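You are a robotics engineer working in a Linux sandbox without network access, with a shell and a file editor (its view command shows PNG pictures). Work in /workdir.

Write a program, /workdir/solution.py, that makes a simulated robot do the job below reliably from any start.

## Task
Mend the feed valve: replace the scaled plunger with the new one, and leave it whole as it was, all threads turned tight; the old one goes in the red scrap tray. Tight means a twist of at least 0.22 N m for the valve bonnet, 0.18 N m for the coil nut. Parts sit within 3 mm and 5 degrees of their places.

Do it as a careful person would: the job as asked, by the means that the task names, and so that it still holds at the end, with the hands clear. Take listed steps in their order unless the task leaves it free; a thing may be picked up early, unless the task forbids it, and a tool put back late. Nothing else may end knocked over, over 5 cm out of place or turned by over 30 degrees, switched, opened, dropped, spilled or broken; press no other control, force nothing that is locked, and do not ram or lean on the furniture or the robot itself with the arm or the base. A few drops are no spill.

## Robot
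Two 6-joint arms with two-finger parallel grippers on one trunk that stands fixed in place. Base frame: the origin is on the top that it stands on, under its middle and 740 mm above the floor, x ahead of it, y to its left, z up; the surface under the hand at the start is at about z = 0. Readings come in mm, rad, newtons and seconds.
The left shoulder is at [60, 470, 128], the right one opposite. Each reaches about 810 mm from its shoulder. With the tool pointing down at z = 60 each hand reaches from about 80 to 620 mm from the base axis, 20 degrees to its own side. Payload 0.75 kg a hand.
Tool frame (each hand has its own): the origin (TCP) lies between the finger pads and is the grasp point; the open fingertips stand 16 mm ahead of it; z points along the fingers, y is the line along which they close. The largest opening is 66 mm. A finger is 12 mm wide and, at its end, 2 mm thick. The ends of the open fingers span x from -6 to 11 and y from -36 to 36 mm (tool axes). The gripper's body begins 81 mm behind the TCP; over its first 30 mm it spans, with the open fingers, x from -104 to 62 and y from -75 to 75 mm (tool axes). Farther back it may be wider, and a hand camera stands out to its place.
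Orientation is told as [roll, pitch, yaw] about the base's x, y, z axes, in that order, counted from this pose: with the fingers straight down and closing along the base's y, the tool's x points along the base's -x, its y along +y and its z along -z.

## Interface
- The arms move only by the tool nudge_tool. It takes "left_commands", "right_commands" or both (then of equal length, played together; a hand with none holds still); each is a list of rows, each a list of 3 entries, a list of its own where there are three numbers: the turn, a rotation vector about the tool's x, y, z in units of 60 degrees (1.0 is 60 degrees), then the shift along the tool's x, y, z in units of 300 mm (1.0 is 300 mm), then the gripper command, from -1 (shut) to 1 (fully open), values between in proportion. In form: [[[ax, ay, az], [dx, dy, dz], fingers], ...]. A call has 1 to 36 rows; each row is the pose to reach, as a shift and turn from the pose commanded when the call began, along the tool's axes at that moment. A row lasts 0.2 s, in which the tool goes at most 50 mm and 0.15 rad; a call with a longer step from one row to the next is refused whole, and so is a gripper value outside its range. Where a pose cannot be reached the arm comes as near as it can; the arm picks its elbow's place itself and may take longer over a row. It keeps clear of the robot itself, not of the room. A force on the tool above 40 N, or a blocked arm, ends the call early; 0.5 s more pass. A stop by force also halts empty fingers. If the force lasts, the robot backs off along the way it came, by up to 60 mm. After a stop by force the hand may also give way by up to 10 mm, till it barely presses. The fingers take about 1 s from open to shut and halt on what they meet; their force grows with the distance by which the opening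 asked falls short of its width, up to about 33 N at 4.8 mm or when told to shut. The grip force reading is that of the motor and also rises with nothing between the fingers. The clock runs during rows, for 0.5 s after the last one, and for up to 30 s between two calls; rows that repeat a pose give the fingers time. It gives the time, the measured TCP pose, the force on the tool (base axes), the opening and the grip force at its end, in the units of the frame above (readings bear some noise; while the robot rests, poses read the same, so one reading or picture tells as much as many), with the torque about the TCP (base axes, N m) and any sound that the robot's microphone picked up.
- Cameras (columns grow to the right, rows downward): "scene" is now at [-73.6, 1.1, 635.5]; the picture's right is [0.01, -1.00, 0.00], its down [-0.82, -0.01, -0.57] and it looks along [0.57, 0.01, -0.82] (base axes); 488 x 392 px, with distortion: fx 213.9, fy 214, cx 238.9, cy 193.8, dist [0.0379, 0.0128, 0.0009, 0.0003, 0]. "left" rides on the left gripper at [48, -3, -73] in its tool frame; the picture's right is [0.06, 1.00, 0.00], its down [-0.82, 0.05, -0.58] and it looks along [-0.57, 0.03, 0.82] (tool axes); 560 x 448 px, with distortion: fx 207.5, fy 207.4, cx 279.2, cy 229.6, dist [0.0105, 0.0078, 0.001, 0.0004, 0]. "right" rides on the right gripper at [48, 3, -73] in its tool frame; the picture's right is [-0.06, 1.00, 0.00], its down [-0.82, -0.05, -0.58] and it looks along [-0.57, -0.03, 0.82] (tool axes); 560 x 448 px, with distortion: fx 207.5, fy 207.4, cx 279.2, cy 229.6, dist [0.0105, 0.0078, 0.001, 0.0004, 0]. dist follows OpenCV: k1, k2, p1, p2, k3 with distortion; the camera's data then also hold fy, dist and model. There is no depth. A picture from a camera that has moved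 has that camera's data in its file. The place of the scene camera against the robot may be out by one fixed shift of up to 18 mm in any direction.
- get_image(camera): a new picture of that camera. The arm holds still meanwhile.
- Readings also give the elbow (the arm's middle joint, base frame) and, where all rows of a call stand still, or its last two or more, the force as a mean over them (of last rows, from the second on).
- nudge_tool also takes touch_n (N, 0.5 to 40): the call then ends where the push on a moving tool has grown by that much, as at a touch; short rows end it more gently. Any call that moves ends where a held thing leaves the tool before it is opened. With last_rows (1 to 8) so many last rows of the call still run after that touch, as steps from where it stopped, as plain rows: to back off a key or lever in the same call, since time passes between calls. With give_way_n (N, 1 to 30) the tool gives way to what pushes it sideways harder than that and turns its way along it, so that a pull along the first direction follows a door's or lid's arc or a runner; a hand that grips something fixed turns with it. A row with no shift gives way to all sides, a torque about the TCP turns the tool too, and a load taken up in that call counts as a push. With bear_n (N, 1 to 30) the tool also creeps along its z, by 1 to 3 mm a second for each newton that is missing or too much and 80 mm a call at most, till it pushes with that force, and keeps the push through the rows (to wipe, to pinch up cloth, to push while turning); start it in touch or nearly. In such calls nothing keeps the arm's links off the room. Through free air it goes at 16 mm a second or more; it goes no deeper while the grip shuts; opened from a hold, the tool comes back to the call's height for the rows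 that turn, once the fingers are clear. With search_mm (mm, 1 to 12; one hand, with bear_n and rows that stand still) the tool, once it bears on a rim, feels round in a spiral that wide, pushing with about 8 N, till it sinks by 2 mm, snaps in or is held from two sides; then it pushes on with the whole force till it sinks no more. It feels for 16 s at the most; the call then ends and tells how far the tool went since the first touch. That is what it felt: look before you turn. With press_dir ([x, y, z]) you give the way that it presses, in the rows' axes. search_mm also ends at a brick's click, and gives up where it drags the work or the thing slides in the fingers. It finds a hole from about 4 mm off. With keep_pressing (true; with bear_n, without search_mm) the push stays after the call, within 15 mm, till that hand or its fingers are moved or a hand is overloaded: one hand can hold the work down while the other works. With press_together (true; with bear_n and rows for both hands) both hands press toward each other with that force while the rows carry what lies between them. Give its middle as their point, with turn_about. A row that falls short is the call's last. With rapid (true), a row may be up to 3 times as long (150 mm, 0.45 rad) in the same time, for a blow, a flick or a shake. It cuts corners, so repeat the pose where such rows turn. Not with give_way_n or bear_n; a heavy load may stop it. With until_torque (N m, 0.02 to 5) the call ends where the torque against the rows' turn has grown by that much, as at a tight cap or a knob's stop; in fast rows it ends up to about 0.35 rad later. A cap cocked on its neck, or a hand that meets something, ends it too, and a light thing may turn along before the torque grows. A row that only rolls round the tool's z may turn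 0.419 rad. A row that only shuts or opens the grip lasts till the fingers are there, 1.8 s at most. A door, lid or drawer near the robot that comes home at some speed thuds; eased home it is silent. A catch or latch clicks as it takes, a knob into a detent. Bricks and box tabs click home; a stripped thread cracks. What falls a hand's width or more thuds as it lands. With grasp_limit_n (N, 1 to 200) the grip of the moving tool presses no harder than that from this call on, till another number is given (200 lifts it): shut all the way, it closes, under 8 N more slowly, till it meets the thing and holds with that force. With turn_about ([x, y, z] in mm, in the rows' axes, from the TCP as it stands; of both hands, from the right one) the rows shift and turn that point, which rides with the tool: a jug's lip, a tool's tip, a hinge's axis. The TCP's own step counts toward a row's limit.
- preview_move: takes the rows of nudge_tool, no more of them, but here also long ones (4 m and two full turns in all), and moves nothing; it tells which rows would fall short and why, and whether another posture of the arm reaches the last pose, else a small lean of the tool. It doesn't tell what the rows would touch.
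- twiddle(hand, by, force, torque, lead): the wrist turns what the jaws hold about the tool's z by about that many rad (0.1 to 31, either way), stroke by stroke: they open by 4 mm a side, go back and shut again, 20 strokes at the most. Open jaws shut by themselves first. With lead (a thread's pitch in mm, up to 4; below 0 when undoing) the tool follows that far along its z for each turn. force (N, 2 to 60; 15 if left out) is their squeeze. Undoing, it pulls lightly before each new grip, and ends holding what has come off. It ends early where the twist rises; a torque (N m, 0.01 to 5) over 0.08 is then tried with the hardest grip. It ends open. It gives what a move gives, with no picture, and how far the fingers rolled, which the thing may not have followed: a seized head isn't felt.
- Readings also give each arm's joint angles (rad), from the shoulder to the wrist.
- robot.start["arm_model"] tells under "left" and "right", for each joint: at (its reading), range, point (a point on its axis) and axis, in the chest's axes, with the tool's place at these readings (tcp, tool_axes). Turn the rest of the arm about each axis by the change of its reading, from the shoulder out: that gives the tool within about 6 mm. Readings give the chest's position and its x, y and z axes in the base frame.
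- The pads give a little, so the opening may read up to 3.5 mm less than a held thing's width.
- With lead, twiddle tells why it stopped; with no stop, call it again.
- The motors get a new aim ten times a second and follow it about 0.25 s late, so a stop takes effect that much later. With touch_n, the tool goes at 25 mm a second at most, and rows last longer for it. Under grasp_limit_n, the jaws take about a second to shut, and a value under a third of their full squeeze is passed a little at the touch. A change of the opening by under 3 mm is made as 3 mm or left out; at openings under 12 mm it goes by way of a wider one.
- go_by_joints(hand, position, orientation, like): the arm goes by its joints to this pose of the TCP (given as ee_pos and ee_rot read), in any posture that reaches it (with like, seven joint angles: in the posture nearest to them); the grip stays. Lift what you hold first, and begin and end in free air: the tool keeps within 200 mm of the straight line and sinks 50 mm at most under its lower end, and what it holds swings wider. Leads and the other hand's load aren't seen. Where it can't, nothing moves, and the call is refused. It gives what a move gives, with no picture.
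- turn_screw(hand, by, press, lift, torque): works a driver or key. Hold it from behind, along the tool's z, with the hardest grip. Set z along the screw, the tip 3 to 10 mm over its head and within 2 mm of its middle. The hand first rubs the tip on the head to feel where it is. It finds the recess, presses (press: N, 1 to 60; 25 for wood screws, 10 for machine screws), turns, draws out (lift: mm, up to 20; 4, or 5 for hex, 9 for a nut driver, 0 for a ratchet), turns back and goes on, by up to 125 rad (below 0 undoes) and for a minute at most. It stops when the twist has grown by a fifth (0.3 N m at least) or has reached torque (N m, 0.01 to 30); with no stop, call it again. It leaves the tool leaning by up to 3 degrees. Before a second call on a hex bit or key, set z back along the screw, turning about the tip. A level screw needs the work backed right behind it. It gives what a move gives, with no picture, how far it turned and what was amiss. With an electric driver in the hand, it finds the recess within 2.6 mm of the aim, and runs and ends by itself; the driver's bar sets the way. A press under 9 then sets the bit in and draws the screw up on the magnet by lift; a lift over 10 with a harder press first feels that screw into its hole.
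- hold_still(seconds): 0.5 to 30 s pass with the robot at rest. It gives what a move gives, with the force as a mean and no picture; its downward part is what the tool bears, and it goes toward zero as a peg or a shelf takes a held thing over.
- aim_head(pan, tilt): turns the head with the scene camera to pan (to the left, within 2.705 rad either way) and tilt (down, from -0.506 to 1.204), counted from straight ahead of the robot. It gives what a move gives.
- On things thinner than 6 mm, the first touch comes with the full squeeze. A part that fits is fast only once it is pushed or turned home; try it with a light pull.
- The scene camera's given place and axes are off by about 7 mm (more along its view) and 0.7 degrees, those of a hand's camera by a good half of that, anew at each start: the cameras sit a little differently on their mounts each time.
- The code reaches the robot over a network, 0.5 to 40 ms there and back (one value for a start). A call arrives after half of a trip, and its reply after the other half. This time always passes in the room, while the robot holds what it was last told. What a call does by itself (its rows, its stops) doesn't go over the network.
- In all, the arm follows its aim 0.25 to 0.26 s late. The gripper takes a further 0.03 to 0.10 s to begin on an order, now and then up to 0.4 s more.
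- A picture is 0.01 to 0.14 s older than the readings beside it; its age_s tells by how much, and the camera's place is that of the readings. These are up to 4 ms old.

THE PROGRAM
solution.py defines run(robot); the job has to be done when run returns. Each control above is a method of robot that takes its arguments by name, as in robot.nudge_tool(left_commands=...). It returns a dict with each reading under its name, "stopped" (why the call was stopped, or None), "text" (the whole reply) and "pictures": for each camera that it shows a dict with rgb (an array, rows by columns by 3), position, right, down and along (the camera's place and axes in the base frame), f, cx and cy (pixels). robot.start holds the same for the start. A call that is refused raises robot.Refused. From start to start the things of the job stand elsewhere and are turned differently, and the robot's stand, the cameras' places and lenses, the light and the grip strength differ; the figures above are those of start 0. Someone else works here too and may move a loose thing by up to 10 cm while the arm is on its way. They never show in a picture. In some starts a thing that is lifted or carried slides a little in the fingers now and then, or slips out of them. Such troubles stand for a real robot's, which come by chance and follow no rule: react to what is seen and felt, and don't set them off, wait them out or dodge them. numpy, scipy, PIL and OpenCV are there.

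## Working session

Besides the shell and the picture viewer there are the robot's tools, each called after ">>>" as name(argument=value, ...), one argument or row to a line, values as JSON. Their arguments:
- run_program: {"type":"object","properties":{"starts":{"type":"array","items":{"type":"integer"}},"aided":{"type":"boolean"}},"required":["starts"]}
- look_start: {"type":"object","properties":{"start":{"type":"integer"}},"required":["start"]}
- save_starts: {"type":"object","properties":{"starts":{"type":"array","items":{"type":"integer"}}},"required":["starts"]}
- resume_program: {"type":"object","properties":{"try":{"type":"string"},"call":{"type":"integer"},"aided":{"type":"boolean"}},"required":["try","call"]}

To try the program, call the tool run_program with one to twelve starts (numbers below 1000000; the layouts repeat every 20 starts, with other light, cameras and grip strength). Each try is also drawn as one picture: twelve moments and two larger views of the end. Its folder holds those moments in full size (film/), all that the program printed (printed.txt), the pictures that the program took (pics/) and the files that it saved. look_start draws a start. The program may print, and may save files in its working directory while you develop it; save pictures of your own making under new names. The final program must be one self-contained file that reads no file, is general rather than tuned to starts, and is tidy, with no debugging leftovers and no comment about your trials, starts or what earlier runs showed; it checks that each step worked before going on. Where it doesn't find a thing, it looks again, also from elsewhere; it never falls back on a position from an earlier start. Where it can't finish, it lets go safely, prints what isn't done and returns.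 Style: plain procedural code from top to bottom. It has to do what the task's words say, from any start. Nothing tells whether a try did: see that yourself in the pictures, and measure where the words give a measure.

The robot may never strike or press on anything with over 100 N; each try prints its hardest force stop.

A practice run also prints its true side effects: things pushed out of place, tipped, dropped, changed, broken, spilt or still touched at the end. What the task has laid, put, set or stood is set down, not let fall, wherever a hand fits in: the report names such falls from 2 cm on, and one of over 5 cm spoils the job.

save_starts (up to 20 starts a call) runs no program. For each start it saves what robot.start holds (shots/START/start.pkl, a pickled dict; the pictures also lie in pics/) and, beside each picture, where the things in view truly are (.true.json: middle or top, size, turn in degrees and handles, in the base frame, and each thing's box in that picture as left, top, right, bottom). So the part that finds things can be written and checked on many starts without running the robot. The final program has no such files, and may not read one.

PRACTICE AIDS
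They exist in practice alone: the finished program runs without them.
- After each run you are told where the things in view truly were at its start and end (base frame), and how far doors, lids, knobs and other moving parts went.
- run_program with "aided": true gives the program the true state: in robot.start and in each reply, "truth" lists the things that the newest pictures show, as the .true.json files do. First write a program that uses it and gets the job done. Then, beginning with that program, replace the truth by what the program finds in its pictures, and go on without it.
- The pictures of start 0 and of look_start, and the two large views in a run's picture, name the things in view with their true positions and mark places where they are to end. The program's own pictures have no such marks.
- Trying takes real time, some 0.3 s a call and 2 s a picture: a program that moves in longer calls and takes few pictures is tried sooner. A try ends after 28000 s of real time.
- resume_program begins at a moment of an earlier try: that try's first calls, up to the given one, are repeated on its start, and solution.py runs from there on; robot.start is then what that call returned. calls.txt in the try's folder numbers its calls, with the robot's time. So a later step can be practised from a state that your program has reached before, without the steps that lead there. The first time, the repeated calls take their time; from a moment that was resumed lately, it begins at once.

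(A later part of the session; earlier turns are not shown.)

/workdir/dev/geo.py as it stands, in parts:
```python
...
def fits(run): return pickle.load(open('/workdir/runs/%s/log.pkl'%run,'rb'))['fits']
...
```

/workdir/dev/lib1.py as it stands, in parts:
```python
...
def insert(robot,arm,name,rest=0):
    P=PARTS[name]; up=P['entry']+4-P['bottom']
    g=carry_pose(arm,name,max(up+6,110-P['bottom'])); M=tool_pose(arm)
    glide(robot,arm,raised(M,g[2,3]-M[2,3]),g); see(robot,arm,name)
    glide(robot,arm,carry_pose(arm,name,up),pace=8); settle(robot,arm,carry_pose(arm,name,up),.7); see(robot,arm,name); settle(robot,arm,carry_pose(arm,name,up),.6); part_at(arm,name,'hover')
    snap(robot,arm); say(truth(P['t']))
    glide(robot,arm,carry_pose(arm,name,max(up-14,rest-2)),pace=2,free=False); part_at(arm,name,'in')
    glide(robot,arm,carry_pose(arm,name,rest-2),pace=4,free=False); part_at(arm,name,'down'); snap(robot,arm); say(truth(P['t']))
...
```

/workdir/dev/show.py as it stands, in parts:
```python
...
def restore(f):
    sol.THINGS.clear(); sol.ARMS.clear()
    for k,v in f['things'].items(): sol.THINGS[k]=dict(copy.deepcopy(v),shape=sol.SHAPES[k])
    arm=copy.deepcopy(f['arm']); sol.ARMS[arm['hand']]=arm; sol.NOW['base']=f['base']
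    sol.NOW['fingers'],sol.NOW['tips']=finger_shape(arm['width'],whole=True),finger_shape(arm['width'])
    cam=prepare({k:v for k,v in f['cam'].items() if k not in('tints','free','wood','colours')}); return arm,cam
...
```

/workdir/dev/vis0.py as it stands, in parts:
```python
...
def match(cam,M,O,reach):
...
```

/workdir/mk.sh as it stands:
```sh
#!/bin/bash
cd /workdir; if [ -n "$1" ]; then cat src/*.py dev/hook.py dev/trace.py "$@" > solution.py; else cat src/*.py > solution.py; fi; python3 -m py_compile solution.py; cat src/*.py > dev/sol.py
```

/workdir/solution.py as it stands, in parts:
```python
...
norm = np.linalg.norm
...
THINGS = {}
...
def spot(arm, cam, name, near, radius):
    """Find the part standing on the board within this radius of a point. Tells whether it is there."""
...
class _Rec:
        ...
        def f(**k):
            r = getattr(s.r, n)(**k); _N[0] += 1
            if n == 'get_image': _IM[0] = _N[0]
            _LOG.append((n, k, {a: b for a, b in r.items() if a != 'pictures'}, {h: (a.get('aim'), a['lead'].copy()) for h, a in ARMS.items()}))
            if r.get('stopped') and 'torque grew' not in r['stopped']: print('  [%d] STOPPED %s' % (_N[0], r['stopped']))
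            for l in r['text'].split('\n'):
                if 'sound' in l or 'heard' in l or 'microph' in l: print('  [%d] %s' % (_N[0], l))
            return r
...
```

View /tmp/m.png

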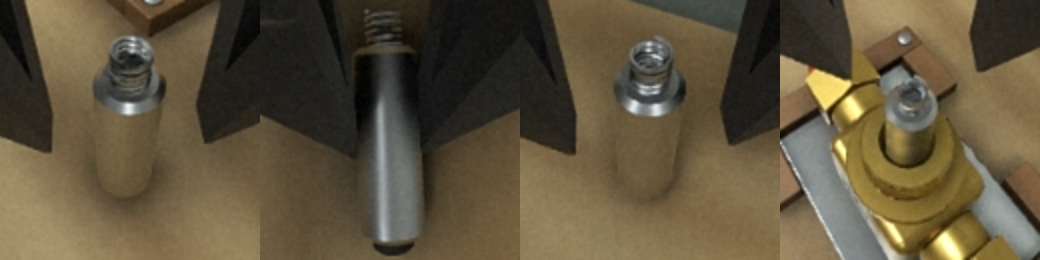

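```bash
cd /workdir; ./mk.sh; cat > /tmp/t.py <<'E'
import sys,re; sys.path.insert(0,'/workdir/dev')
from show import *
rng=np.random.default_rng(0); res={}
for run in sys.argv[1:]:
    F=fits(run)
    for l in open('runs/%s/trace.txt'%run):
        m=re.match(r'\[(\d+)\] spot \w (.*) = True (.*) at \[(.*?)\]',l)
        if not m or int(m[1])<45: continue
        n,name=int(m[1]),m[2]; ref=np.array(m[4].split(),float)[:2]
        arm,cam=restore([f for f in F if f['n']==n][-1]); a=rng.uniform(0,6.28)
        sol.THINGS[name]['pose'][:2,3]+=100*np.array([np.cos(a),np.sin(a)])
        ok=sol.spot(arm,cam,name,sol.THINGS[name]['pose'][:2,3],130)
        res.setdefault(name,[]).append(round(float(norm(sol.THINGS[name]['pose'][:2,3]-ref)),1) if ok else None)
for k,v in res.items(): print(k,v)
E
python3 /tmp/t.py $(cd runs; ls -d 054*)
python3 - <<'E'
import ast,re,collections
s=open('/workdir/solution.py').read(); t=ast.parse(s)
names=[n.name for n in t.body if isinstance(n,(ast.FunctionDef,ast.ClassDef))]+[x.id for n in t.body if isinstance(n,ast.Assign) for g in n.targets for x in ast.walk(g) if isinstance(x,ast.Name)]
print('unused',[n for n in names if len(re.findall(r'\b%s\b'%n,s))<2],'twice',[n for n,c in collections.Counter(names).items() if c>1])
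print('lines',s.count('\n'),'longest',max(map(len,s.split('\n'))),'io',re.findall(r'open\(|pickle|truth|imwrite|\.save',s))
E
python3 -m pyflakes solution.py 2>&1 | head; grep -n "#\|print(" solution.py
```

```text
new plunger [0.0, 0.0, 0.0, 0.1, 0.0, 0.1, 0.0, 0.0, 0.0, 0.0, 0.0, 0.0, 0.1, 0.0]
bonnet [0.1, 0.0, 0.1, 0.0, 0.0, 0.0, 0.0, 0.1, 0.1, 0.0, 0.0, 0.0, 0.1]
coil [0.0, 0.0, 0.0, 0.0, 0.0, 0.1, 0.1, 0.0, 0.0, 0.0, 0.0, 0.0]
washer [0.0, 0.0, 0.0, 0.0, 0.0, 0.0, 0.0, 0.1, 0.0, 0.0, 0.0, 0.0]
nut [0.0, 0.0, 0.0, 0.0, 0.0, 0.0, 0.1, 0.0, 0.0, 0.1, 0.0, 0.0, 0.0]
unused [] twice []
lines 1925 longest 120 io []
python3.13: No module named pyflakes
16:# ---------------------------------------------------------------- frames
68:# ---------------------------------------------------------------- shapes
69:# A shape is a list of convex solids. Each solid keeps its faces (to hide what
70:# lies behind it) and points along its edges (to be matched with a picture).
71:# Edge letters: t = top rim, b = bottom rim, v = sides.
171:# Each part's frame is that of the board when the part is in its place.
189:# bottom: its lowest point; grip: the height of the TCP that holds it; entry: the top of what it goes
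190:# onto or into; rests: how high its middle is when it stands, lies on its side, is upside down.
191:# The bonnet lies with its top end sloping down, and is then taken by its neck (height, width).
192:# Threaded parts have their thread's travel (mm) and turn (rad), and the twist that is tight (N m).
205:# Rings that tell a standing part: colour, height, inner and outer radius, weight.
242:# ---------------------------------------------------------------- pictures
389:# ---------------------------------------------------------------- arm model
390:# The joint readings are off by some degrees, so each arm carries a vector of
391:# errors that every picture of its camera refines.
506:# ---------------------------------------------------------------- looking
507:# THINGS holds each thing's pose: in the board's frame or, while a hand holds
508:# it, in that hand's tool frame. One fit moves the arm's errors and the things'
509:# poses together until the shapes' edges lie on the picture's.
724:# ---------------------------------------------------------------- finding loose things
725:# The picture is laid onto a level plane over the board, where a part's upper
726:# face shows as a ring of its colour. The edge fit then confirms and refines it.
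972:# ---------------------------------------------------------------- moving
973:# The joints are soft and stick, so each is commanded ahead of its goal, by a
974:# lead that depends on its load and direction and is corrected as the arm moves.
1147:# ---------------------------------------------------------------- keeping clear
1224:# ---------------------------------------------------------------- looking about
1327:# ---------------------------------------------------------------- parts on the board
1482:# ---------------------------------------------------------------- fallen parts
1483:# A part that lies on its side or upside down is taken with the hand leaning
1484:# back and set down with the hand leaning forward: a quarter turn each time.
1560:# ---------------------------------------------------------------- parts on the valve
1791:        print(f"{name}: twist {reached:.2f} N m, {height:.1f} mm above its place")
1813:# ---------------------------------------------------------------- the job
1857:            print(f"{trouble}; looking for it")
1860:            print(f"{trouble}; backing off")
1902:            print(f"the {arm['hand']} hand could not be taken away: {trouble}")
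1923:        print(f"Stopping: {trouble}")
1925:    print("Not done: " + "; ".join(undone) if undone else "The valve is mended.")
```

```bash
cd /workdir; sed -n 1,30p solution.py
```

```text
"""Mend the feed valve: take it apart, scrap the scaled plunger, put in the new one and build it up again.

The board that holds the valve is the frame of reference. The hand cameras find their own pose and that of the
parts by fitting known shapes to the pictures' edges. Lengths are in mm, angles in rad.
"""
import math

import cv2
import numpy as np
from scipy.spatial.transform import Rotation

inv = np.linalg.inv
norm = np.linalg.norm


# ---------------------------------------------------------------- frames

def rot(v):
    return cv2.Rodrigues(np.asarray(v, float))[0]


def rotvec(R):
    return Rotation.from_matrix(R[:3, :3]).as_rotvec()


def frame(p=(0, 0, 0), R=np.eye(3)):
    M = np.eye(4)
    M[:3, :3], M[:3, 3] = R, p
    return M
```

```bash
cd /workdir; cp solution.py dev/final_v2.py; tail -4 solution.py
```

```text
    except (Failed, robot.Refused, ValueError, cv2.error) as trouble:
        print(f"Stopping: {trouble}")
        stand_down(robot)
    print("Not done: " + "; ".join(undone) if undone else "The valve is mended.")
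```

>>> run_program(
  starts=[61,62,63,64,65,66,67,68,69,70,71,78],
)

```text
start 61: the program ran to its end; ended at 766 s after 482 calls; force stops 0; side effects: none; picture: runs/055_start61/film.png
truly, at the start (base frame, mm): new plunger middle [328.0, -254.0, 38.0], turned -54.0 degrees; valve coil middle [360.0, -20.0, 101.0], turned -90.0 degrees; coil washer middle [355.0, -20.0, 126.0], turned -90.0 degrees; valve bonnet middle [355.0, -20.0, 102.0], turned -90.0 degrees; coil nut middle [355.0, -20.0, 137.0], turned -90.0 degrees; red scrap tray top [405.0, 190.0, 16.0], turned -180.0 degrees; red scrap tray middle [405.0, 190.0, 26.0], turned -90.0 degrees; feed valve body middle [355.0, -20.0, 43.0], turned -90.0 degrees; valve kit board middle [355.0, -20.0, 14.0], turned -90.0 degrees; valve leaflet middle [641.0, 188.0, 133.0], turned -90.0 degrees; red plug middle [224.0, 438.0, 7.0], turned -90.0 degrees; red lead middle [381.0, 451.0, 3.0]; red plug middle [224.0, 462.0, 7.0], turned -90.0 degrees
truly, at the end (base frame, mm): valve coil middle [360.0, -20.0, 101.0], turned -91.0 degrees; coil washer middle [355.0, -21.0, 126.0], turned -96.0 degrees; valve bonnet middle [355.0, -20.0, 102.0], turned -42.0 degrees; coil nut middle [355.0, -20.0, 137.0], turned 19.0 degrees; scaled plunger middle [405.0, 190.0, 42.0], turned -90.0 degrees; red scrap tray top [405.0, 190.0, 16.0], turned -180.0 degrees; red plug middle [224.0, 438.0, 7.0], turned -90.0 degrees; red plug middle [224.0, 462.0, 7.0], turned -90.0 degrees; red scrap tray middle [405.0, 190.0, 26.0], turned -90.0 degrees; yellow plug middle [224.0, 485.0, 7.0], turned -90.0 degrees; red lead middle [381.0, 451.0, 3.0]; yellow plug middle [224.0, 509.0, 7.0],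 turned -90.0 degrees; blue work t-shirt middle [358.0, -558.0, 48.0], its own corners (two of the hem, then the upper outer ends) [[349.0, -465.0, 9.0], [377.0, -568.0, 6.0], [228.0, -477.0, 16.0], [417.0, -489.0, 5.0]], the middle of its top edge [326.0, -667.0, 9.0], 12% lying open; green plug middle [224.0, 532.0, 7.0], turned -90.0 degrees; yellow lead middle [381.0, 498.0, 3.0]; white laundry tote middle [335.0, -566.0, 38.0], turned -180.0 degrees
bonnet: twist 0.53 N m, 0.0 mm above its place
nut: twist 0.40 N m, 0.0 mm above its place
The valve is mended.

start 62: the program ran to its end; ended at 744 s after 466 calls; force stops 0; side effects: none; picture: runs/055_start62/film.png
truly, at the start (base frame, mm): new plunger middle [260.0, -250.0, 38.0], turned 125.0 degrees; valve coil middle [360.0, -20.0, 101.0], turned -90.0 degrees; coil washer middle [355.0, -20.0, 126.0], turned -90.0 degrees; valve bonnet middle [355.0, -20.0, 102.0], turned -90.0 degrees; coil nut middle [355.0, -20.0, 137.0], turned -90.0 degrees; red scrap tray top [405.0, 190.0, 16.0], turned -180.0 degrees; feed valve body middle [355.0, -20.0, 43.0], turned -90.0 degrees; valve kit board middle [355.0, -20.0, 14.0], turned -90.0 degrees; red scrap tray middle [405.0, 190.0, 26.0], turned -90.0 degrees; red plug middle [224.0, 438.0, 7.0], turned -90.0 degrees; valve leaflet middle [637.0, 195.0, 133.0], turned -90.0 degrees
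truly, at the end (base frame, mm): valve coil middle [360.0, -20.0, 101.0], turned -91.0 degrees; coil washer middle [355.0, -20.0, 126.0], turned -94.0 degrees; valve bonnet middle [355.0, -20.0, 102.0], turned 18.0 degrees; coil nut middle [355.0, -20.0, 137.0], turned -25.0 degrees; scaled plunger middle [405.0, 189.0, 42.0], turned -88.0 degrees; red scrap tray top [405.0, 190.0, 16.0], turned -180.0 degrees; red plug middle [224.0, 438.0, 7.0], turned -90.0 degrees; red plug middle [224.0, 462.0, 7.0], turned -90.0 degrees; red scrap tray middle [405.0, 190.0, 26.0], turned -90.0 degrees; yellow plug middle [224.0, 485.0, 7.0], turned -90.0 degrees; red lead middle [381.0, 451.0, 3.0]; yellow plug middle [224.0, 509.0, 7.0], turned -90.0 degrees; blue work t-shirt middle [358.0, -558.0, 48.0], its own corners (two of the hem, then the upper outer ends) [[349.0, -465.0, 9.0], [377.0, -568.0, 6.0], [228.0, -477.0, 16.0], [417.0, -489.0, 5.0]], the middle of its top edge [326.0, -667.0, 9.0], 12% lying open; green plug middle [224.0, 532.0, 7.0], turned -90.0 degrees; yellow lead middle [381.0, 498.0, 3.0]; white laundry tote middle [335.0, -566.0, 38.0], turned -180.0 degrees
bonnet: twist 0.62 N m, 0.0 mm above its place
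nut: twist 0.39 N m, 0.0 mm above its place
The valve is mended.

start 63: the program ran to its end; ended at 769 s after 496 calls; force stops 0; side effects: none; picture: runs/055_start63/film.png
truly, at the start (base frame, mm): new plunger middle [299.0, -128.0, 38.0], turned -34.0 degrees; valve coil middle [360.0, -20.0, 101.0], turned -90.0 degrees; coil washer middle [355.0, -20.0, 126.0], turned -90.0 degrees; valve bonnet middle [355.0, -20.0, 102.0], turned -90.0 degrees; coil nut middle [355.0, -20.0, 137.0], turned -90.0 degrees; red scrap tray top [405.0, 190.0, 16.0], turned -180.0 degrees; feed valve body middle [355.0, -20.0, 43.0], turned -90.0 degrees; red scrap tray middle [405.0, 190.0, 26.0], turned -90.0 degrees; valve kit board middle [355.0, -20.0, 14.0], turned -90.0 degrees; valve leaflet middle [637.0, 195.0, 133.0], turned -90.0 degrees; red plug middle [224.0, 438.0, 7.0], turned -90.0 degrees; red lead middle [381.0, 450.0, 3.0]
truly, at the end (base frame, mm): valve coil middle [359.0, -20.0, 101.0], turned -91.0 degrees; coil washer middle [355.0, -21.0, 126.0], turned -97.0 degrees; valve bonnet middle [355.0, -20.0, 102.0], turned 5.0 degrees; coil nut middle [355.0, -20.0, 137.0], turned 59.0 degrees; scaled plunger middle [407.0, 192.0, 42.0], turned -88.0 degrees; red scrap tray top [406.0, 189.0, 16.0], turned 180.0 degrees; red plug middle [224.0, 438.0, 7.0], turned -90.0 degrees; red plug middle [224.0, 462.0, 7.0], turned -90.0 degrees; yellow plug middle [224.0, 485.0, 7.0], turned -90.0 degrees; yellow plug middle [224.0, 509.0, 7.0], turned -90.0 degrees; red scrap tray middle [406.0, 189.0, 26.0], turned -90.0 degrees; red lead middle [381.0, 450.0, 3.0]; green plug middle [224.0, 532.0, 7.0], turned -90.0 degrees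; green plug middle [224.0, 556.0, 7.0], turned -90.0 degrees; yellow lead middle [381.0, 498.0, 3.0]; blue work t-shirt middle [358.0, -558.0, 48.0], its own corners (two of the hem, then the upper outer ends) [[349.0, -465.0, 9.0], [377.0, -569.0, 6.0], [228.0, -478.0, 16.0], [417.0, -489.0, 5.0]], the middle of its top edge [325.0, -667.0, 9.0], 12% lying open
bonnet: twist 0.47 N m, 0.0 mm above its place
nut: twist 0.39 N m, 0.0 mm above its place
The valve is mended.

start 64: the program ran to its end; ended at 749 s after 469 calls; force stops 0; side effects: none; picture: runs/055_start64/film.png
truly, at the start (base frame, mm): new plunger middle [265.0, -200.0, 38.0], turned -66.0 degrees; valve coil middle [360.0, 30.0, 101.0], turned -90.0 degrees; coil washer middle [355.0, 30.0, 126.0], turned -90.0 degrees; valve bonnet middle [355.0, 30.0, 102.0], turned -90.0 degrees; coil nut middle [355.0, 30.0, 137.0], turned -90.0 degrees; red scrap tray top [405.0, 240.0, 16.0], turned -180.0 degrees; feed valve body middle [355.0, 30.0, 43.0], turned -90.0 degrees; red scrap tray middle [405.0, 240.0, 26.0], turned -90.0 degrees; valve kit board middle [355.0, 30.0, 14.0], turned -90.0 degrees; valve leaflet middle [647.0, 264.0, 133.0], turned -90.0 degrees
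truly, at the end (base frame, mm): valve coil middle [359.0, 30.0, 101.0], turned -91.0 degrees; coil washer middle [354.0, 30.0, 126.0], turned -95.0 degrees; valve bonnet middle [355.0, 30.0, 102.0], turned 50.0 degrees; coil nut middle [355.0, 30.0, 137.0], turned 75.0 degrees; scaled plunger middle [404.0, 241.0, 42.0], turned -89.0 degrees; red scrap tray top [405.0, 240.0, 16.0], turned 180.0 degrees; red scrap tray middle [405.0, 240.0, 26.0], turned -90.0 degrees; red plug middle [224.0, 488.0, 7.0], turned -90.0 degrees; blue work t-shirt middle [358.0, -508.0, 48.0], its own corners (two of the hem, then the upper outer ends) [[349.0, -415.0, 9.0], [377.0, -519.0, 6.0], [228.0, -428.0, 16.0], [417.0, -439.0, 5.0]], the middle of its top edge [325.0, -617.0, 9.0], 12% lying open; red plug middle [224.0, 512.0, 7.0], turned -90.0 degrees; white laundry tote middle [335.0, -516.0, 38.0], turned -180.0 degrees; yellow plug middle [224.0, 535.0, 7.0], turned -90.0 degrees; red lead middle [381.0, 500.0, 3.0]; yellow plug middle [224.0, 559.0, 7.0], turned -90.0 degrees; green plug middle [224.0, 582.0, 7.0], turned -90.0 degrees; yellow lead middle [381.0, 548.0, 3.0]
bonnet: twist 0.47 N m, 0.0 mm above its place
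nut: twist 0.38 N m, 0.0 mm above its place
The valve is mended.

start 65: the program ran to its end; ended at 753 s after 484 calls; force stops 0; side effects: none; picture: runs/055_start65/film.png
truly, at the start (base frame, mm): new plunger middle [287.0, -272.0, 38.0], turned -36.0 degrees; valve coil middle [360.0, -20.0, 101.0], turned -90.0 degrees; coil washer middle [355.0, -20.0, 126.0], turned -90.0 degrees; valve bonnet middle [355.0, -20.0, 102.0], turned -90.0 degrees; coil nut middle [355.0, -20.0, 137.0], turned -90.0 degrees; red scrap tray top [405.0, 190.0, 16.0], turned -180.0 degrees; feed valve body middle [355.0, -20.0, 43.0], turned -90.0 degrees; valve kit board middle [355.0, -20.0, 14.0], turned -90.0 degrees; red scrap tray middle [405.0, 190.0, 26.0], turned -90.0 degrees; valve leaflet middle [644.0, 198.0, 133.0], turned -91.0 degrees; red plug middle [224.0, 438.0, 7.0], turned -90.0 degrees
truly, at the end (base frame, mm): valve coil middle [359.0, -21.0, 101.0], turned -91.0 degrees; coil washer middle [355.0, -20.0, 126.0], turned -97.0 degrees; valve bonnet middle [355.0, -20.0, 102.0], turned 6.0 degrees; coil nut middle [355.0, -20.0, 137.0], turned 20.0 degrees; scaled plunger middle [407.0, 191.0, 42.0], turned -84.0 degrees; red scrap tray top [406.0, 189.0, 16.0], turned 180.0 degrees; red plug middle [224.0, 438.0, 7.0], turned -90.0 degrees; red plug middle [224.0, 462.0, 7.0], turned -90.0 degrees; red scrap tray middle [406.0, 189.0, 26.0], turned -90.0 degrees; yellow plug middle [224.0, 485.0, 7.0], turned -90.0 degrees; red lead middle [381.0, 450.0, 3.0]; yellow plug middle [224.0, 509.0, 7.0], turned -90.0 degrees; green plug middle [224.0, 532.0, 7.0], turned -90.0 degrees; yellow lead middle [381.0, 498.0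, 3.0]; blue work t-shirt middle [358.0, -558.0, 48.0], its own corners (two of the hem, then the upper outer ends) [[349.0, -465.0, 9.0], [377.0, -569.0, 6.0], [228.0, -478.0, 16.0], [417.0, -489.0, 5.0]], the middle of its top edge [325.0, -667.0, 9.0], 12% lying open; green plug middle [224.0, 556.0, 7.0], turned -90.0 degrees
the bonnet has slipped out; looking for it
bonnet: twist 0.50 N m, 0.0 mm above its place
nut: twist 0.42 N m, 0.0 mm above its place
The valve is mended.

start 66: the program ran to its end; ended at 774 s after 521 calls; force stops 0; side effects: none; picture: runs/055_start66/film.png
truly, at the start (base frame, mm): new plunger middle [275.0, 2.0, 38.0], turned 3.0 degrees; valve coil middle [360.0, -20.0, 101.0], turned -90.0 degrees; coil washer middle [355.0, -20.0, 126.0], turned -90.0 degrees; valve bonnet middle [355.0, -20.0, 102.0], turned -90.0 degrees; coil nut middle [355.0, -20.0, 137.0], turned -90.0 degrees; red scrap tray top [405.0, 190.0, 16.0], turned -180.0 degrees; feed valve body middle [355.0, -20.0, 43.0], turned -90.0 degrees; red scrap tray middle [405.0, 190.0, 26.0], turned -90.0 degrees; valve kit board middle [355.0, -20.0, 14.0], turned -90.0 degrees; valve leaflet middle [646.0, 189.0, 133.0], turned -90.0 degrees; red plug middle [224.0, 438.0, 7.0], turned -90.0 degrees; red lead middle [381.0, 450.0, 3.0]; red plug middle [224.0, 462.0, 7.0], turned -90.0 degrees; yellow plug middle [224.0, 485.0, 7.0], turned -90.0 degrees; yellow lead middle [381.0, 498.0, 3.0]; yellow plug middle [224.0, 509.0, 7.0], turned -90.0 degrees
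truly, at the end (base frame, mm): new plunger middle [355.0, -21.0, 84.0], turned -12.0 degrees; valve coil middle [360.0, -20.0, 101.0], turned -91.0 degrees; coil washer middle [354.0, -21.0, 126.0], turned -97.0 degrees; valve bonnet middle [355.0, -20.0, 102.0], turned 16.0 degrees; coil nut middle [355.0, -20.0, 137.0], turned 82.0 degrees; scaled plunger middle [405.0, 190.0, 42.0], turned -89.0 degrees; red scrap tray top [406.0, 189.0, 16.0], turned 180.0 degrees; red plug middle [224.0, 438.0, 7.0], turned -90.0 degrees; red plug middle [224.0, 462.0, 7.0], turned -90.0 degrees; yellow plug middle [224.0, 485.0, 7.0], turned -90.0 degrees; yellow plug middle [224.0, 509.0, 7.0], turned -90.0 degrees; red lead middle [381.0, 450.0, 3.0]; green plug middle [224.0, 532.0, 7.0], turned -90.0 degrees; red scrap tray middle [406.0, 189.0, 26.0], turned -90.0 degrees; yellow lead middle [381.0, 498.0, 3.0]; green plug middle [224.0, 556.0, 7.0], turned -90.0 degrees
bonnet: twist 0.63 N m, 0.0 mm above its place
nut: twist 0.39 N m, 0.0 mm above its place
The valve is mended.

start 67: the program ran to its end; ended at 726 s after 458 calls; force stops 0; side effects: none; picture: runs/055_start67/film.png
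truly, at the start (base frame, mm): new plunger middle [261.0, -77.0, 38.0], turned -177.0 degrees; valve coil middle [360.0, -20.0, 101.0], turned -90.0 degrees; coil washer middle [355.0, -20.0, 126.0], turned -90.0 degrees; valve bonnet middle [355.0, -20.0, 102.0], turned -90.0 degrees; coil nut middle [355.0, -20.0, 137.0], turned -90.0 degrees; red scrap tray top [405.0, 190.0, 16.0], turned -180.0 degrees; red scrap tray middle [405.0, 190.0, 26.0], turned -90.0 degrees; feed valve body middle [355.0, -20.0, 43.0], turned -90.0 degrees; valve kit board middle [355.0, -20.0, 14.0], turned -90.0 degrees; valve leaflet middle [637.0, 195.0, 133.0], turned -90.0 degrees; red plug middle [224.0, 438.0, 7.0], turned -90.0 degrees; red lead middle [381.0, 451.0, 3.0]; red plug middle [224.0, 462.0, 7.0], turned -90.0 degrees; yellow plug middle [224.0, 485.0, 7.0], turned -90.0 degrees; yellow lead middle [381.0, 498.0, 3.0]; yellow plug middle [224.0, 509.0, 7.0], turned -90.0 degrees
truly, at the end (base frame, mm): valve coil middle [360.0, -20.0, 101.0], turned -91.0 degrees; coil washer middle [354.0, -21.0, 126.0], turned -83.0 degrees; valve bonnet middle [355.0, -20.0, 102.0], turned 9.0 degrees; coil nut middle [355.0, -20.0, 137.0], turned 83.0 degrees; scaled plunger middle [406.0, 189.0, 42.0], turned -90.0 degrees; red scrap tray top [405.0, 190.0, 16.0], turned -180.0 degrees; red plug middle [224.0, 438.0, 7.0], turned -90.0 degrees; red plug middle [224.0, 462.0, 7.0], turned -90.0 degrees; yellow plug middle [224.0, 485.0, 7.0], turned -90.0 degrees; yellow plug middle [224.0, 509.0, 7.0], turned -90.0 degrees; green plug middle [224.0, 532.0, 7.0], turned -90.0 degrees; red lead middle [381.0, 451.0, 3.0]; red scrap tray middle [405.0, 190.0, 26.0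], turned -90.0 degrees; green plug middle [224.0, 556.0, 7.0], turned -90.0 degrees; yellow lead middle [381.0, 498.0, 3.0]; blue plug middle [224.0, 579.0, 7.0], turned -90.0 degrees
bonnet: twist 0.47 N m, 0.0 mm above its place
nut: twist 0.38 N m, 0.0 mm above its place
The valve is mended.

start 68: the program ran to its end; ended at 710 s after 449 calls; force stops 0; side effects: none; picture: runs/055_start68/film.png
truly, at the start (base frame, mm): new plunger middle [291.0, -53.0, 38.0], turned 60.0 degrees; valve coil middle [360.0, -70.0, 101.0], turned -90.0 degrees; coil washer middle [355.0, -70.0, 126.0], turned -90.0 degrees; valve bonnet middle [355.0, -70.0, 102.0], turned -90.0 degrees; coil nut middle [355.0, -70.0, 137.0], turned -90.0 degrees; red scrap tray top [405.0, 140.0, 16.0], turned -180.0 degrees; feed valve body middle [355.0, -70.0, 43.0], turned -90.0 degrees; red scrap tray middle [405.0, 140.0, 26.0], turned -90.0 degrees; valve kit board middle [355.0, -70.0, 14.0], turned -90.0 degrees; valve leaflet middle [637.0, 145.0, 133.0], turned -90.0 degrees; red plug middle [224.0, 388.0, 7.0], turned -90.0 degrees; red plug middle [224.0, 412.0, 7.0], turned -90.0 degrees; red lead middle [381.0, 400.0, 3.0]
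truly, at the end (base frame, mm): new plunger middle [355.0, -70.0, 84.0], turned 61.0 degrees; valve coil middle [360.0, -70.0, 101.0], turned -91.0 degrees; coil washer middle [356.0, -69.0, 126.0], turned -96.0 degrees; valve bonnet middle [355.0, -70.0, 102.0], turned 16.0 degrees; coil nut middle [355.0, -70.0, 137.0], turned 81.0 degrees; scaled plunger middle [405.0, 139.0, 42.0], turned -88.0 degrees; red scrap tray top [406.0, 139.0, 16.0], turned 180.0 degrees; red plug middle [224.0, 388.0, 7.0], turned -90.0 degrees; red plug middle [224.0, 412.0, 7.0], turned -90.0 degrees; yellow plug middle [224.0, 435.0, 7.0], turned -90.0 degrees; yellow plug middle [224.0, 459.0, 7.0], turned -90.0 degrees; red lead middle [381.0, 400.0, 3.0]; green plug middle [224.0, 482.0, 7.0], turned -90.0 degrees; green plug middle [224.0, 506.0, 7.0], turned -90.0 degrees; yellow lead middle [381.0, 448.0, 3.0]; blue plug middle [224.0, 529.0, 7.0], turned -90.0 degrees
bonnet: twist 0.67 N m, 0.0 mm above its place
nut: twist 0.38 N m, 0.0 mm above its place
The valve is mended.

start 69: the program ran to its end; ended at 794 s after 522 calls; force stops 0; side effects: none; picture: runs/055_start69/film.png
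truly, at the start (base frame, mm): new plunger middle [306.0, -119.0, 38.0], turned 107.0 degrees; valve coil middle [360.0, -20.0, 101.0], turned -90.0 degrees; coil washer middle [355.0, -20.0, 126.0], turned -90.0 degrees; valve bonnet middle [355.0, -20.0, 102.0], turned -90.0 degrees; coil nut middle [355.0, -20.0, 137.0], turned -90.0 degrees; red scrap tray top [405.0, 190.0, 16.0], turned -180.0 degrees; feed valve body middle [355.0, -20.0, 43.0], turned -90.0 degrees; valve kit board middle [355.0, -20.0, 14.0], turned -90.0 degrees; red scrap tray middle [405.0, 190.0, 26.0], turned -90.0 degrees; valve leaflet middle [639.0, 191.0, 133.0], turned -90.0 degrees; red plug middle [224.0, 438.0, 7.0], turned -90.0 degrees
truly, at the end (base frame, mm): valve coil middle [359.0, -20.0, 101.0], turned -91.0 degrees; coil washer middle [354.0, -19.0, 126.0], turned -91.0 degrees; valve bonnet middle [355.0, -20.0, 102.0], turned 6.0 degrees; coil nut middle [355.0, -20.0, 137.0], turned 80.0 degrees; scaled plunger middle [405.0, 190.0, 42.0], turned -90.0 degrees; red scrap tray top [406.0, 190.0, 16.0], turned 180.0 degrees; red plug middle [224.0, 438.0, 7.0], turned -90.0 degrees; red plug middle [224.0, 462.0, 7.0], turned -90.0 degrees; yellow plug middle [224.0, 485.0, 7.0], turned -90.0 degrees; red scrap tray middle [406.0, 190.0, 26.0], turned -90.0 degrees; yellow plug middle [224.0, 509.0, 7.0], turned -90.0 degrees; red lead middle [381.0, 450.0, 3.0]; green plug middle [224.0, 532.0, 7.0], turned -90.0 degrees; blue work t-shirt middle [358.0, -558.0, 48.0], its own corners (two of the hem, then the upper outer ends) [[349.0, -465.0, 9.0], [377.0, -569.0, 6.0], [228.0, -478.0, 16.0], [417.0, -489.0, 5.0]], the middle of its top edge [325.0, -667.0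, 9.0], 12% lying open; yellow lead middle [381.0, 498.0, 3.0]; green plug middle [224.0, 556.0, 7.0], turned -90.0 degrees
the nut has slipped out; looking for it
bonnet: twist 0.63 N m, 0.0 mm above its place
nut: twist 0.38 N m, 0.0 mm above its place
The valve is mended.

start 70: the program ran to its end; ended at 728 s after 452 calls; force stops 0; side effects: none; picture: runs/055_start70/film.png
truly, at the start (base frame, mm): new plunger middle [276.0, -230.0, 38.0], turned 124.0 degrees; valve coil middle [360.0, -20.0, 101.0], turned -90.0 degrees; coil washer middle [355.0, -20.0, 126.0], turned -90.0 degrees; valve bonnet middle [355.0, -20.0, 102.0], turned -90.0 degrees; coil nut middle [355.0, -20.0, 137.0], turned -90.0 degrees; red scrap tray top [405.0, 190.0, 16.0], turned -180.0 degrees; feed valve body middle [355.0, -20.0, 43.0], turned -90.0 degrees; red scrap tray middle [405.0, 190.0, 26.0], turned -90.0 degrees; valve kit board middle [355.0, -20.0, 14.0], turned -90.0 degrees; valve leaflet middle [644.0, 158.0, 133.0], turned -90.0 degrees; red plug middle [224.0, 438.0, 7.0], turned -90.0 degrees; red lead middle [381.0, 450.0, 3.0]; red plug middle [224.0, 462.0, 7.0], turned -90.0 degrees
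truly, at the end (base frame, mm): valve coil middle [359.0, -20.0, 101.0], turned -91.0 degrees; coil washer middle [355.0, -20.0, 126.0], turned -94.0 degrees; valve bonnet middle [355.0, -20.0, 102.0], turned -39.0 degrees; coil nut middle [355.0, -20.0, 137.0], turned 26.0 degrees; scaled plunger middle [407.0, 190.0, 42.0], turned -88.0 degrees; red scrap tray top [407.0, 189.0, 16.0], turned 180.0 degrees; red plug middle [224.0, 438.0, 7.0], turned -90.0 degrees; red scrap tray middle [407.0, 189.0, 26.0], turned -90.0 degrees; red plug middle [224.0, 462.0, 7.0], turned -90.0 degrees; yellow plug middle [224.0, 485.0, 7.0], turned -90.0 degrees; red lead middle [381.0, 450.0, 3.0]; yellow plug middle [224.0, 509.0, 7.0], turned -90.0 degrees; blue work t-shirt middle [358.0, -558.0, 48.0], its own corners (two of the hem, then the upper outer ends) [[349.0, -465.0, 9.0], [377.0, -569.0, 6.0], [228.0, -478.0, 16.0], [417.0, -489.0, 5.0]], the middle of its top edge [325.0, -667.0, 9.0], 12% lying open; yellow lead middle [381.0, 498.0, 3.0]; green plug middle [224.0, 532.0, 7.0], turned -90.0 degrees; white laundry tote middle [335.0, -566.0, 38.0], turned -180.0 degrees
bonnet: twist 0.65 N m, 0.0 mm above its place
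nut: twist 0.38 N m, 0.0 mm above its place
The valve is mended.

start 71: the program ran to its end; ended at 818 s after 503 calls; force stops 0; side effects: none; picture: runs/055_start71/film.png
truly, at the start (base frame, mm): new plunger middle [324.0, -271.0, 38.0], turned -117.0 degrees; valve coil middle [360.0, -20.0, 101.0], turned -90.0 degrees; coil washer middle [355.0, -20.0, 126.0], turned -90.0 degrees; valve bonnet middle [355.0, -20.0, 102.0], turned -90.0 degrees; coil nut middle [355.0, -20.0, 137.0], turned -90.0 degrees; red scrap tray top [405.0, 190.0, 16.0], turned -180.0 degrees; feed valve body middle [355.0, -20.0, 43.0], turned -90.0 degrees; red scrap tray middle [405.0, 190.0, 26.0], turned -90.0 degrees; valve kit board middle [355.0, -20.0, 14.0], turned -90.0 degrees; valve leaflet middle [643.0, 187.0, 133.0], turned -89.0 degrees; red plug middle [224.0, 438.0, 7.0], turned -90.0 degrees; red lead middle [381.0, 451.0, 3.0]
truly, at the end (base frame, mm): valve coil middle [360.0, -20.0, 101.0], turned -92.0 degrees; coil washer middle [354.0, -20.0, 126.0], turned -95.0 degrees; valve bonnet middle [355.0, -20.0, 102.0], turned 9.0 degrees; coil nut middle [355.0, -20.0, 137.0], turned 103.0 degrees; scaled plunger middle [405.0, 191.0, 42.0], turned -88.0 degrees; red scrap tray top [406.0, 189.0, 16.0], turned -180.0 degrees; red plug middle [224.0, 438.0, 7.0], turned -90.0 degrees; red plug middle [224.0, 462.0, 7.0], turned -90.0 degrees; red scrap tray middle [406.0, 189.0, 26.0], turned -90.0 degrees; yellow plug middle [224.0, 485.0, 7.0], turned -90.0 degrees; red lead middle [381.0, 451.0, 3.0]; yellow plug middle [224.0, 509.0, 7.0], turned -90.0 degrees; blue work t-shirt middle [358.0, -558.0, 48.0], its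 own corners (two of the hem, then the upper outer ends) [[349.0, -465.0, 9.0], [377.0, -568.0, 6.0], [228.0, -477.0, 16.0], [417.0, -489.0, 5.0]], the middle of its top edge [326.0, -667.0, 9.0], 12% lying open; green plug middle [224.0, 532.0, 7.0], turned -90.0 degrees; yellow lead middle [381.0, 498.0, 3.0]; white laundry tote middle [335.0, -566.0, 38.0], turned -180.0 degrees
bonnet: twist 0.63 N m, 0.0 mm above its place
nut: twist 0.40 N m, 0.0 mm above its place
The valve is mended.

start 78: the program ran to its end; ended at 725 s after 460 calls; force stops 0; side effects: none; picture: runs/055_start78/film.png
truly, at the start (base frame, mm): new plunger middle [326.0, -185.0, 38.0], turned -114.0 degrees; valve coil middle [359.0, 80.0, 101.0], turned -90.0 degrees; coil washer middle [355.0, 80.0, 126.0], turned -90.0 degrees; valve bonnet middle [355.0, 80.0, 102.0], turned -90.0 degrees; coil nut middle [355.0, 80.0, 137.0], turned -90.0 degrees; red scrap tray top [405.0, 290.0, 16.0], turned -180.0 degrees; feed valve body middle [355.0, 80.0, 43.0], turned -90.0 degrees; valve kit board middle [355.0, 80.0, 14.0], turned -90.0 degrees; red scrap tray middle [405.0, 290.0, 26.0], turned -90.0 degrees; valve leaflet middle [637.0, 295.0, 133.0], turned -90.0 degrees; red plug middle [224.0, 538.0, 7.0], turned -90.0 degrees
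truly, at the end (base frame, mm): valve coil middle [359.0, 81.0, 101.0], turned -91.0 degrees; coil washer middle [355.0, 81.0, 126.0], turned -97.0 degrees; valve bonnet middle [355.0, 80.0, 102.0], turned 14.0 degrees; coil nut middle [355.0, 80.0, 137.0], turned 80.0 degrees; scaled plunger middle [405.0, 289.0, 42.0], turned -90.0 degrees; red scrap tray top [405.0, 290.0, 16.0], turned -180.0 degrees; blue work t-shirt middle [358.0, -458.0, 48.0], its own corners (two of the hem, then the upper outer ends) [[349.0, -365.0, 9.0], [377.0, -468.0, 6.0], [228.0, -377.0, 16.0], [417.0, -389.0, 5.0]], the middle of its top edge [326.0, -567.0, 9.0], 12% lying open; red scrap tray middle [405.0, 290.0, 26.0], turned -90.0 degrees; white laundry tote middle [335.0, -466.0, 38.0], turned -180.0 degrees; feed valve body middle [355.0, 80.0, 43.0], turned -91.0 degrees; red plug middle [224.0, 538.0, 7.0], turned -90.0 degrees; valve kit board middle [355.0, 80.0, 14.0], turned -90.0 degrees; red plug middle [224.0, 562.0, 7.0], turned -90.0 degrees; yellow plug middle [224.0, 585.0, 7.0], turned -90.0 degrees; red lead middle [381.0, 551.0, 3.0]; yellow plug middle [224.0, 609.0, 7.0], turned -90.0 degrees
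bonnet: twist 0.62 N m, 0.0 mm above its place
nut: twist 0.46 N m, 0.0 mm above its place
The valve is mended.
```

```bash
cd /workdir; cmp solution.py dev/final_v2.py && echo same; ls runs/055_start65/film; cat runs/055_start*/printed.txt | sort | cut -c1-40 | grep -v twist | uniq -c; python3 - <<'E'
from PIL import Image
ims=[Image.open('runs/055_start%d/film.png'%s).convert('RGB') for s in (65,69)]
print(ims[0].size)
w,h=ims[0].size
W=Image.new('RGB',(w,2*(h-int(h*.52))))
for k,i in enumerate(ims): W.paste(i.crop((0,int(h*.52),w,h)),(0,k*(h-int(h*.52))))
W.thumbnail((1400,1400)); W.save('/tmp/m.png')
E
```

```text
same
00_0s.png
01_45s.png
02_67s.png
03_107s.png
04_137s.png
05_193s.png
06_240s.png
07_334s.png
08_414s.png
09_574s.png
10_677s.png
11_753s.png
     12 The valve is mended.
      1 the bonnet has slipped out; looking for 
      1 the nut has slipped out; looking for it
(1280, 1000)
```

View /tmp/m.png

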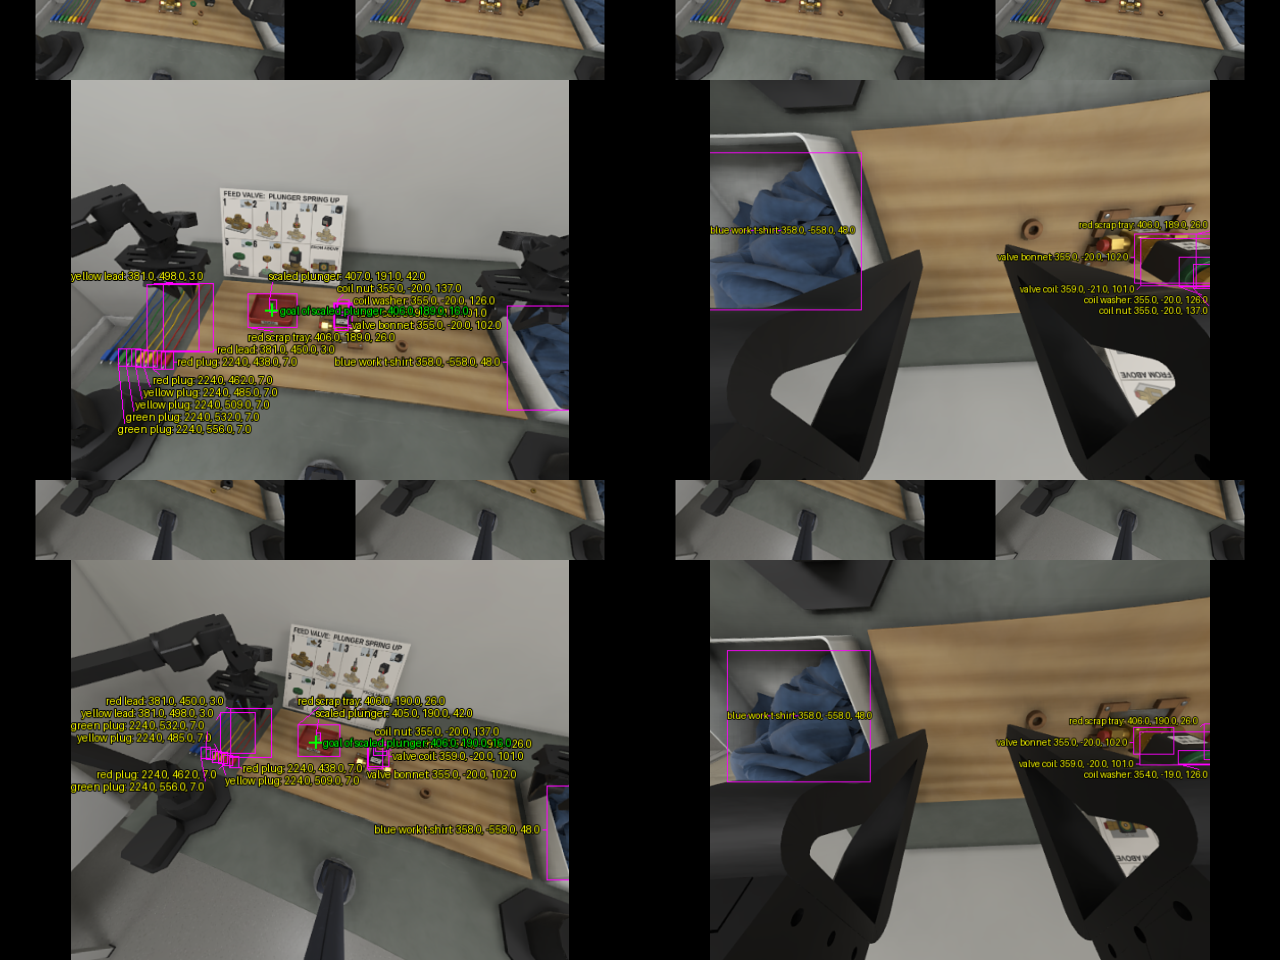

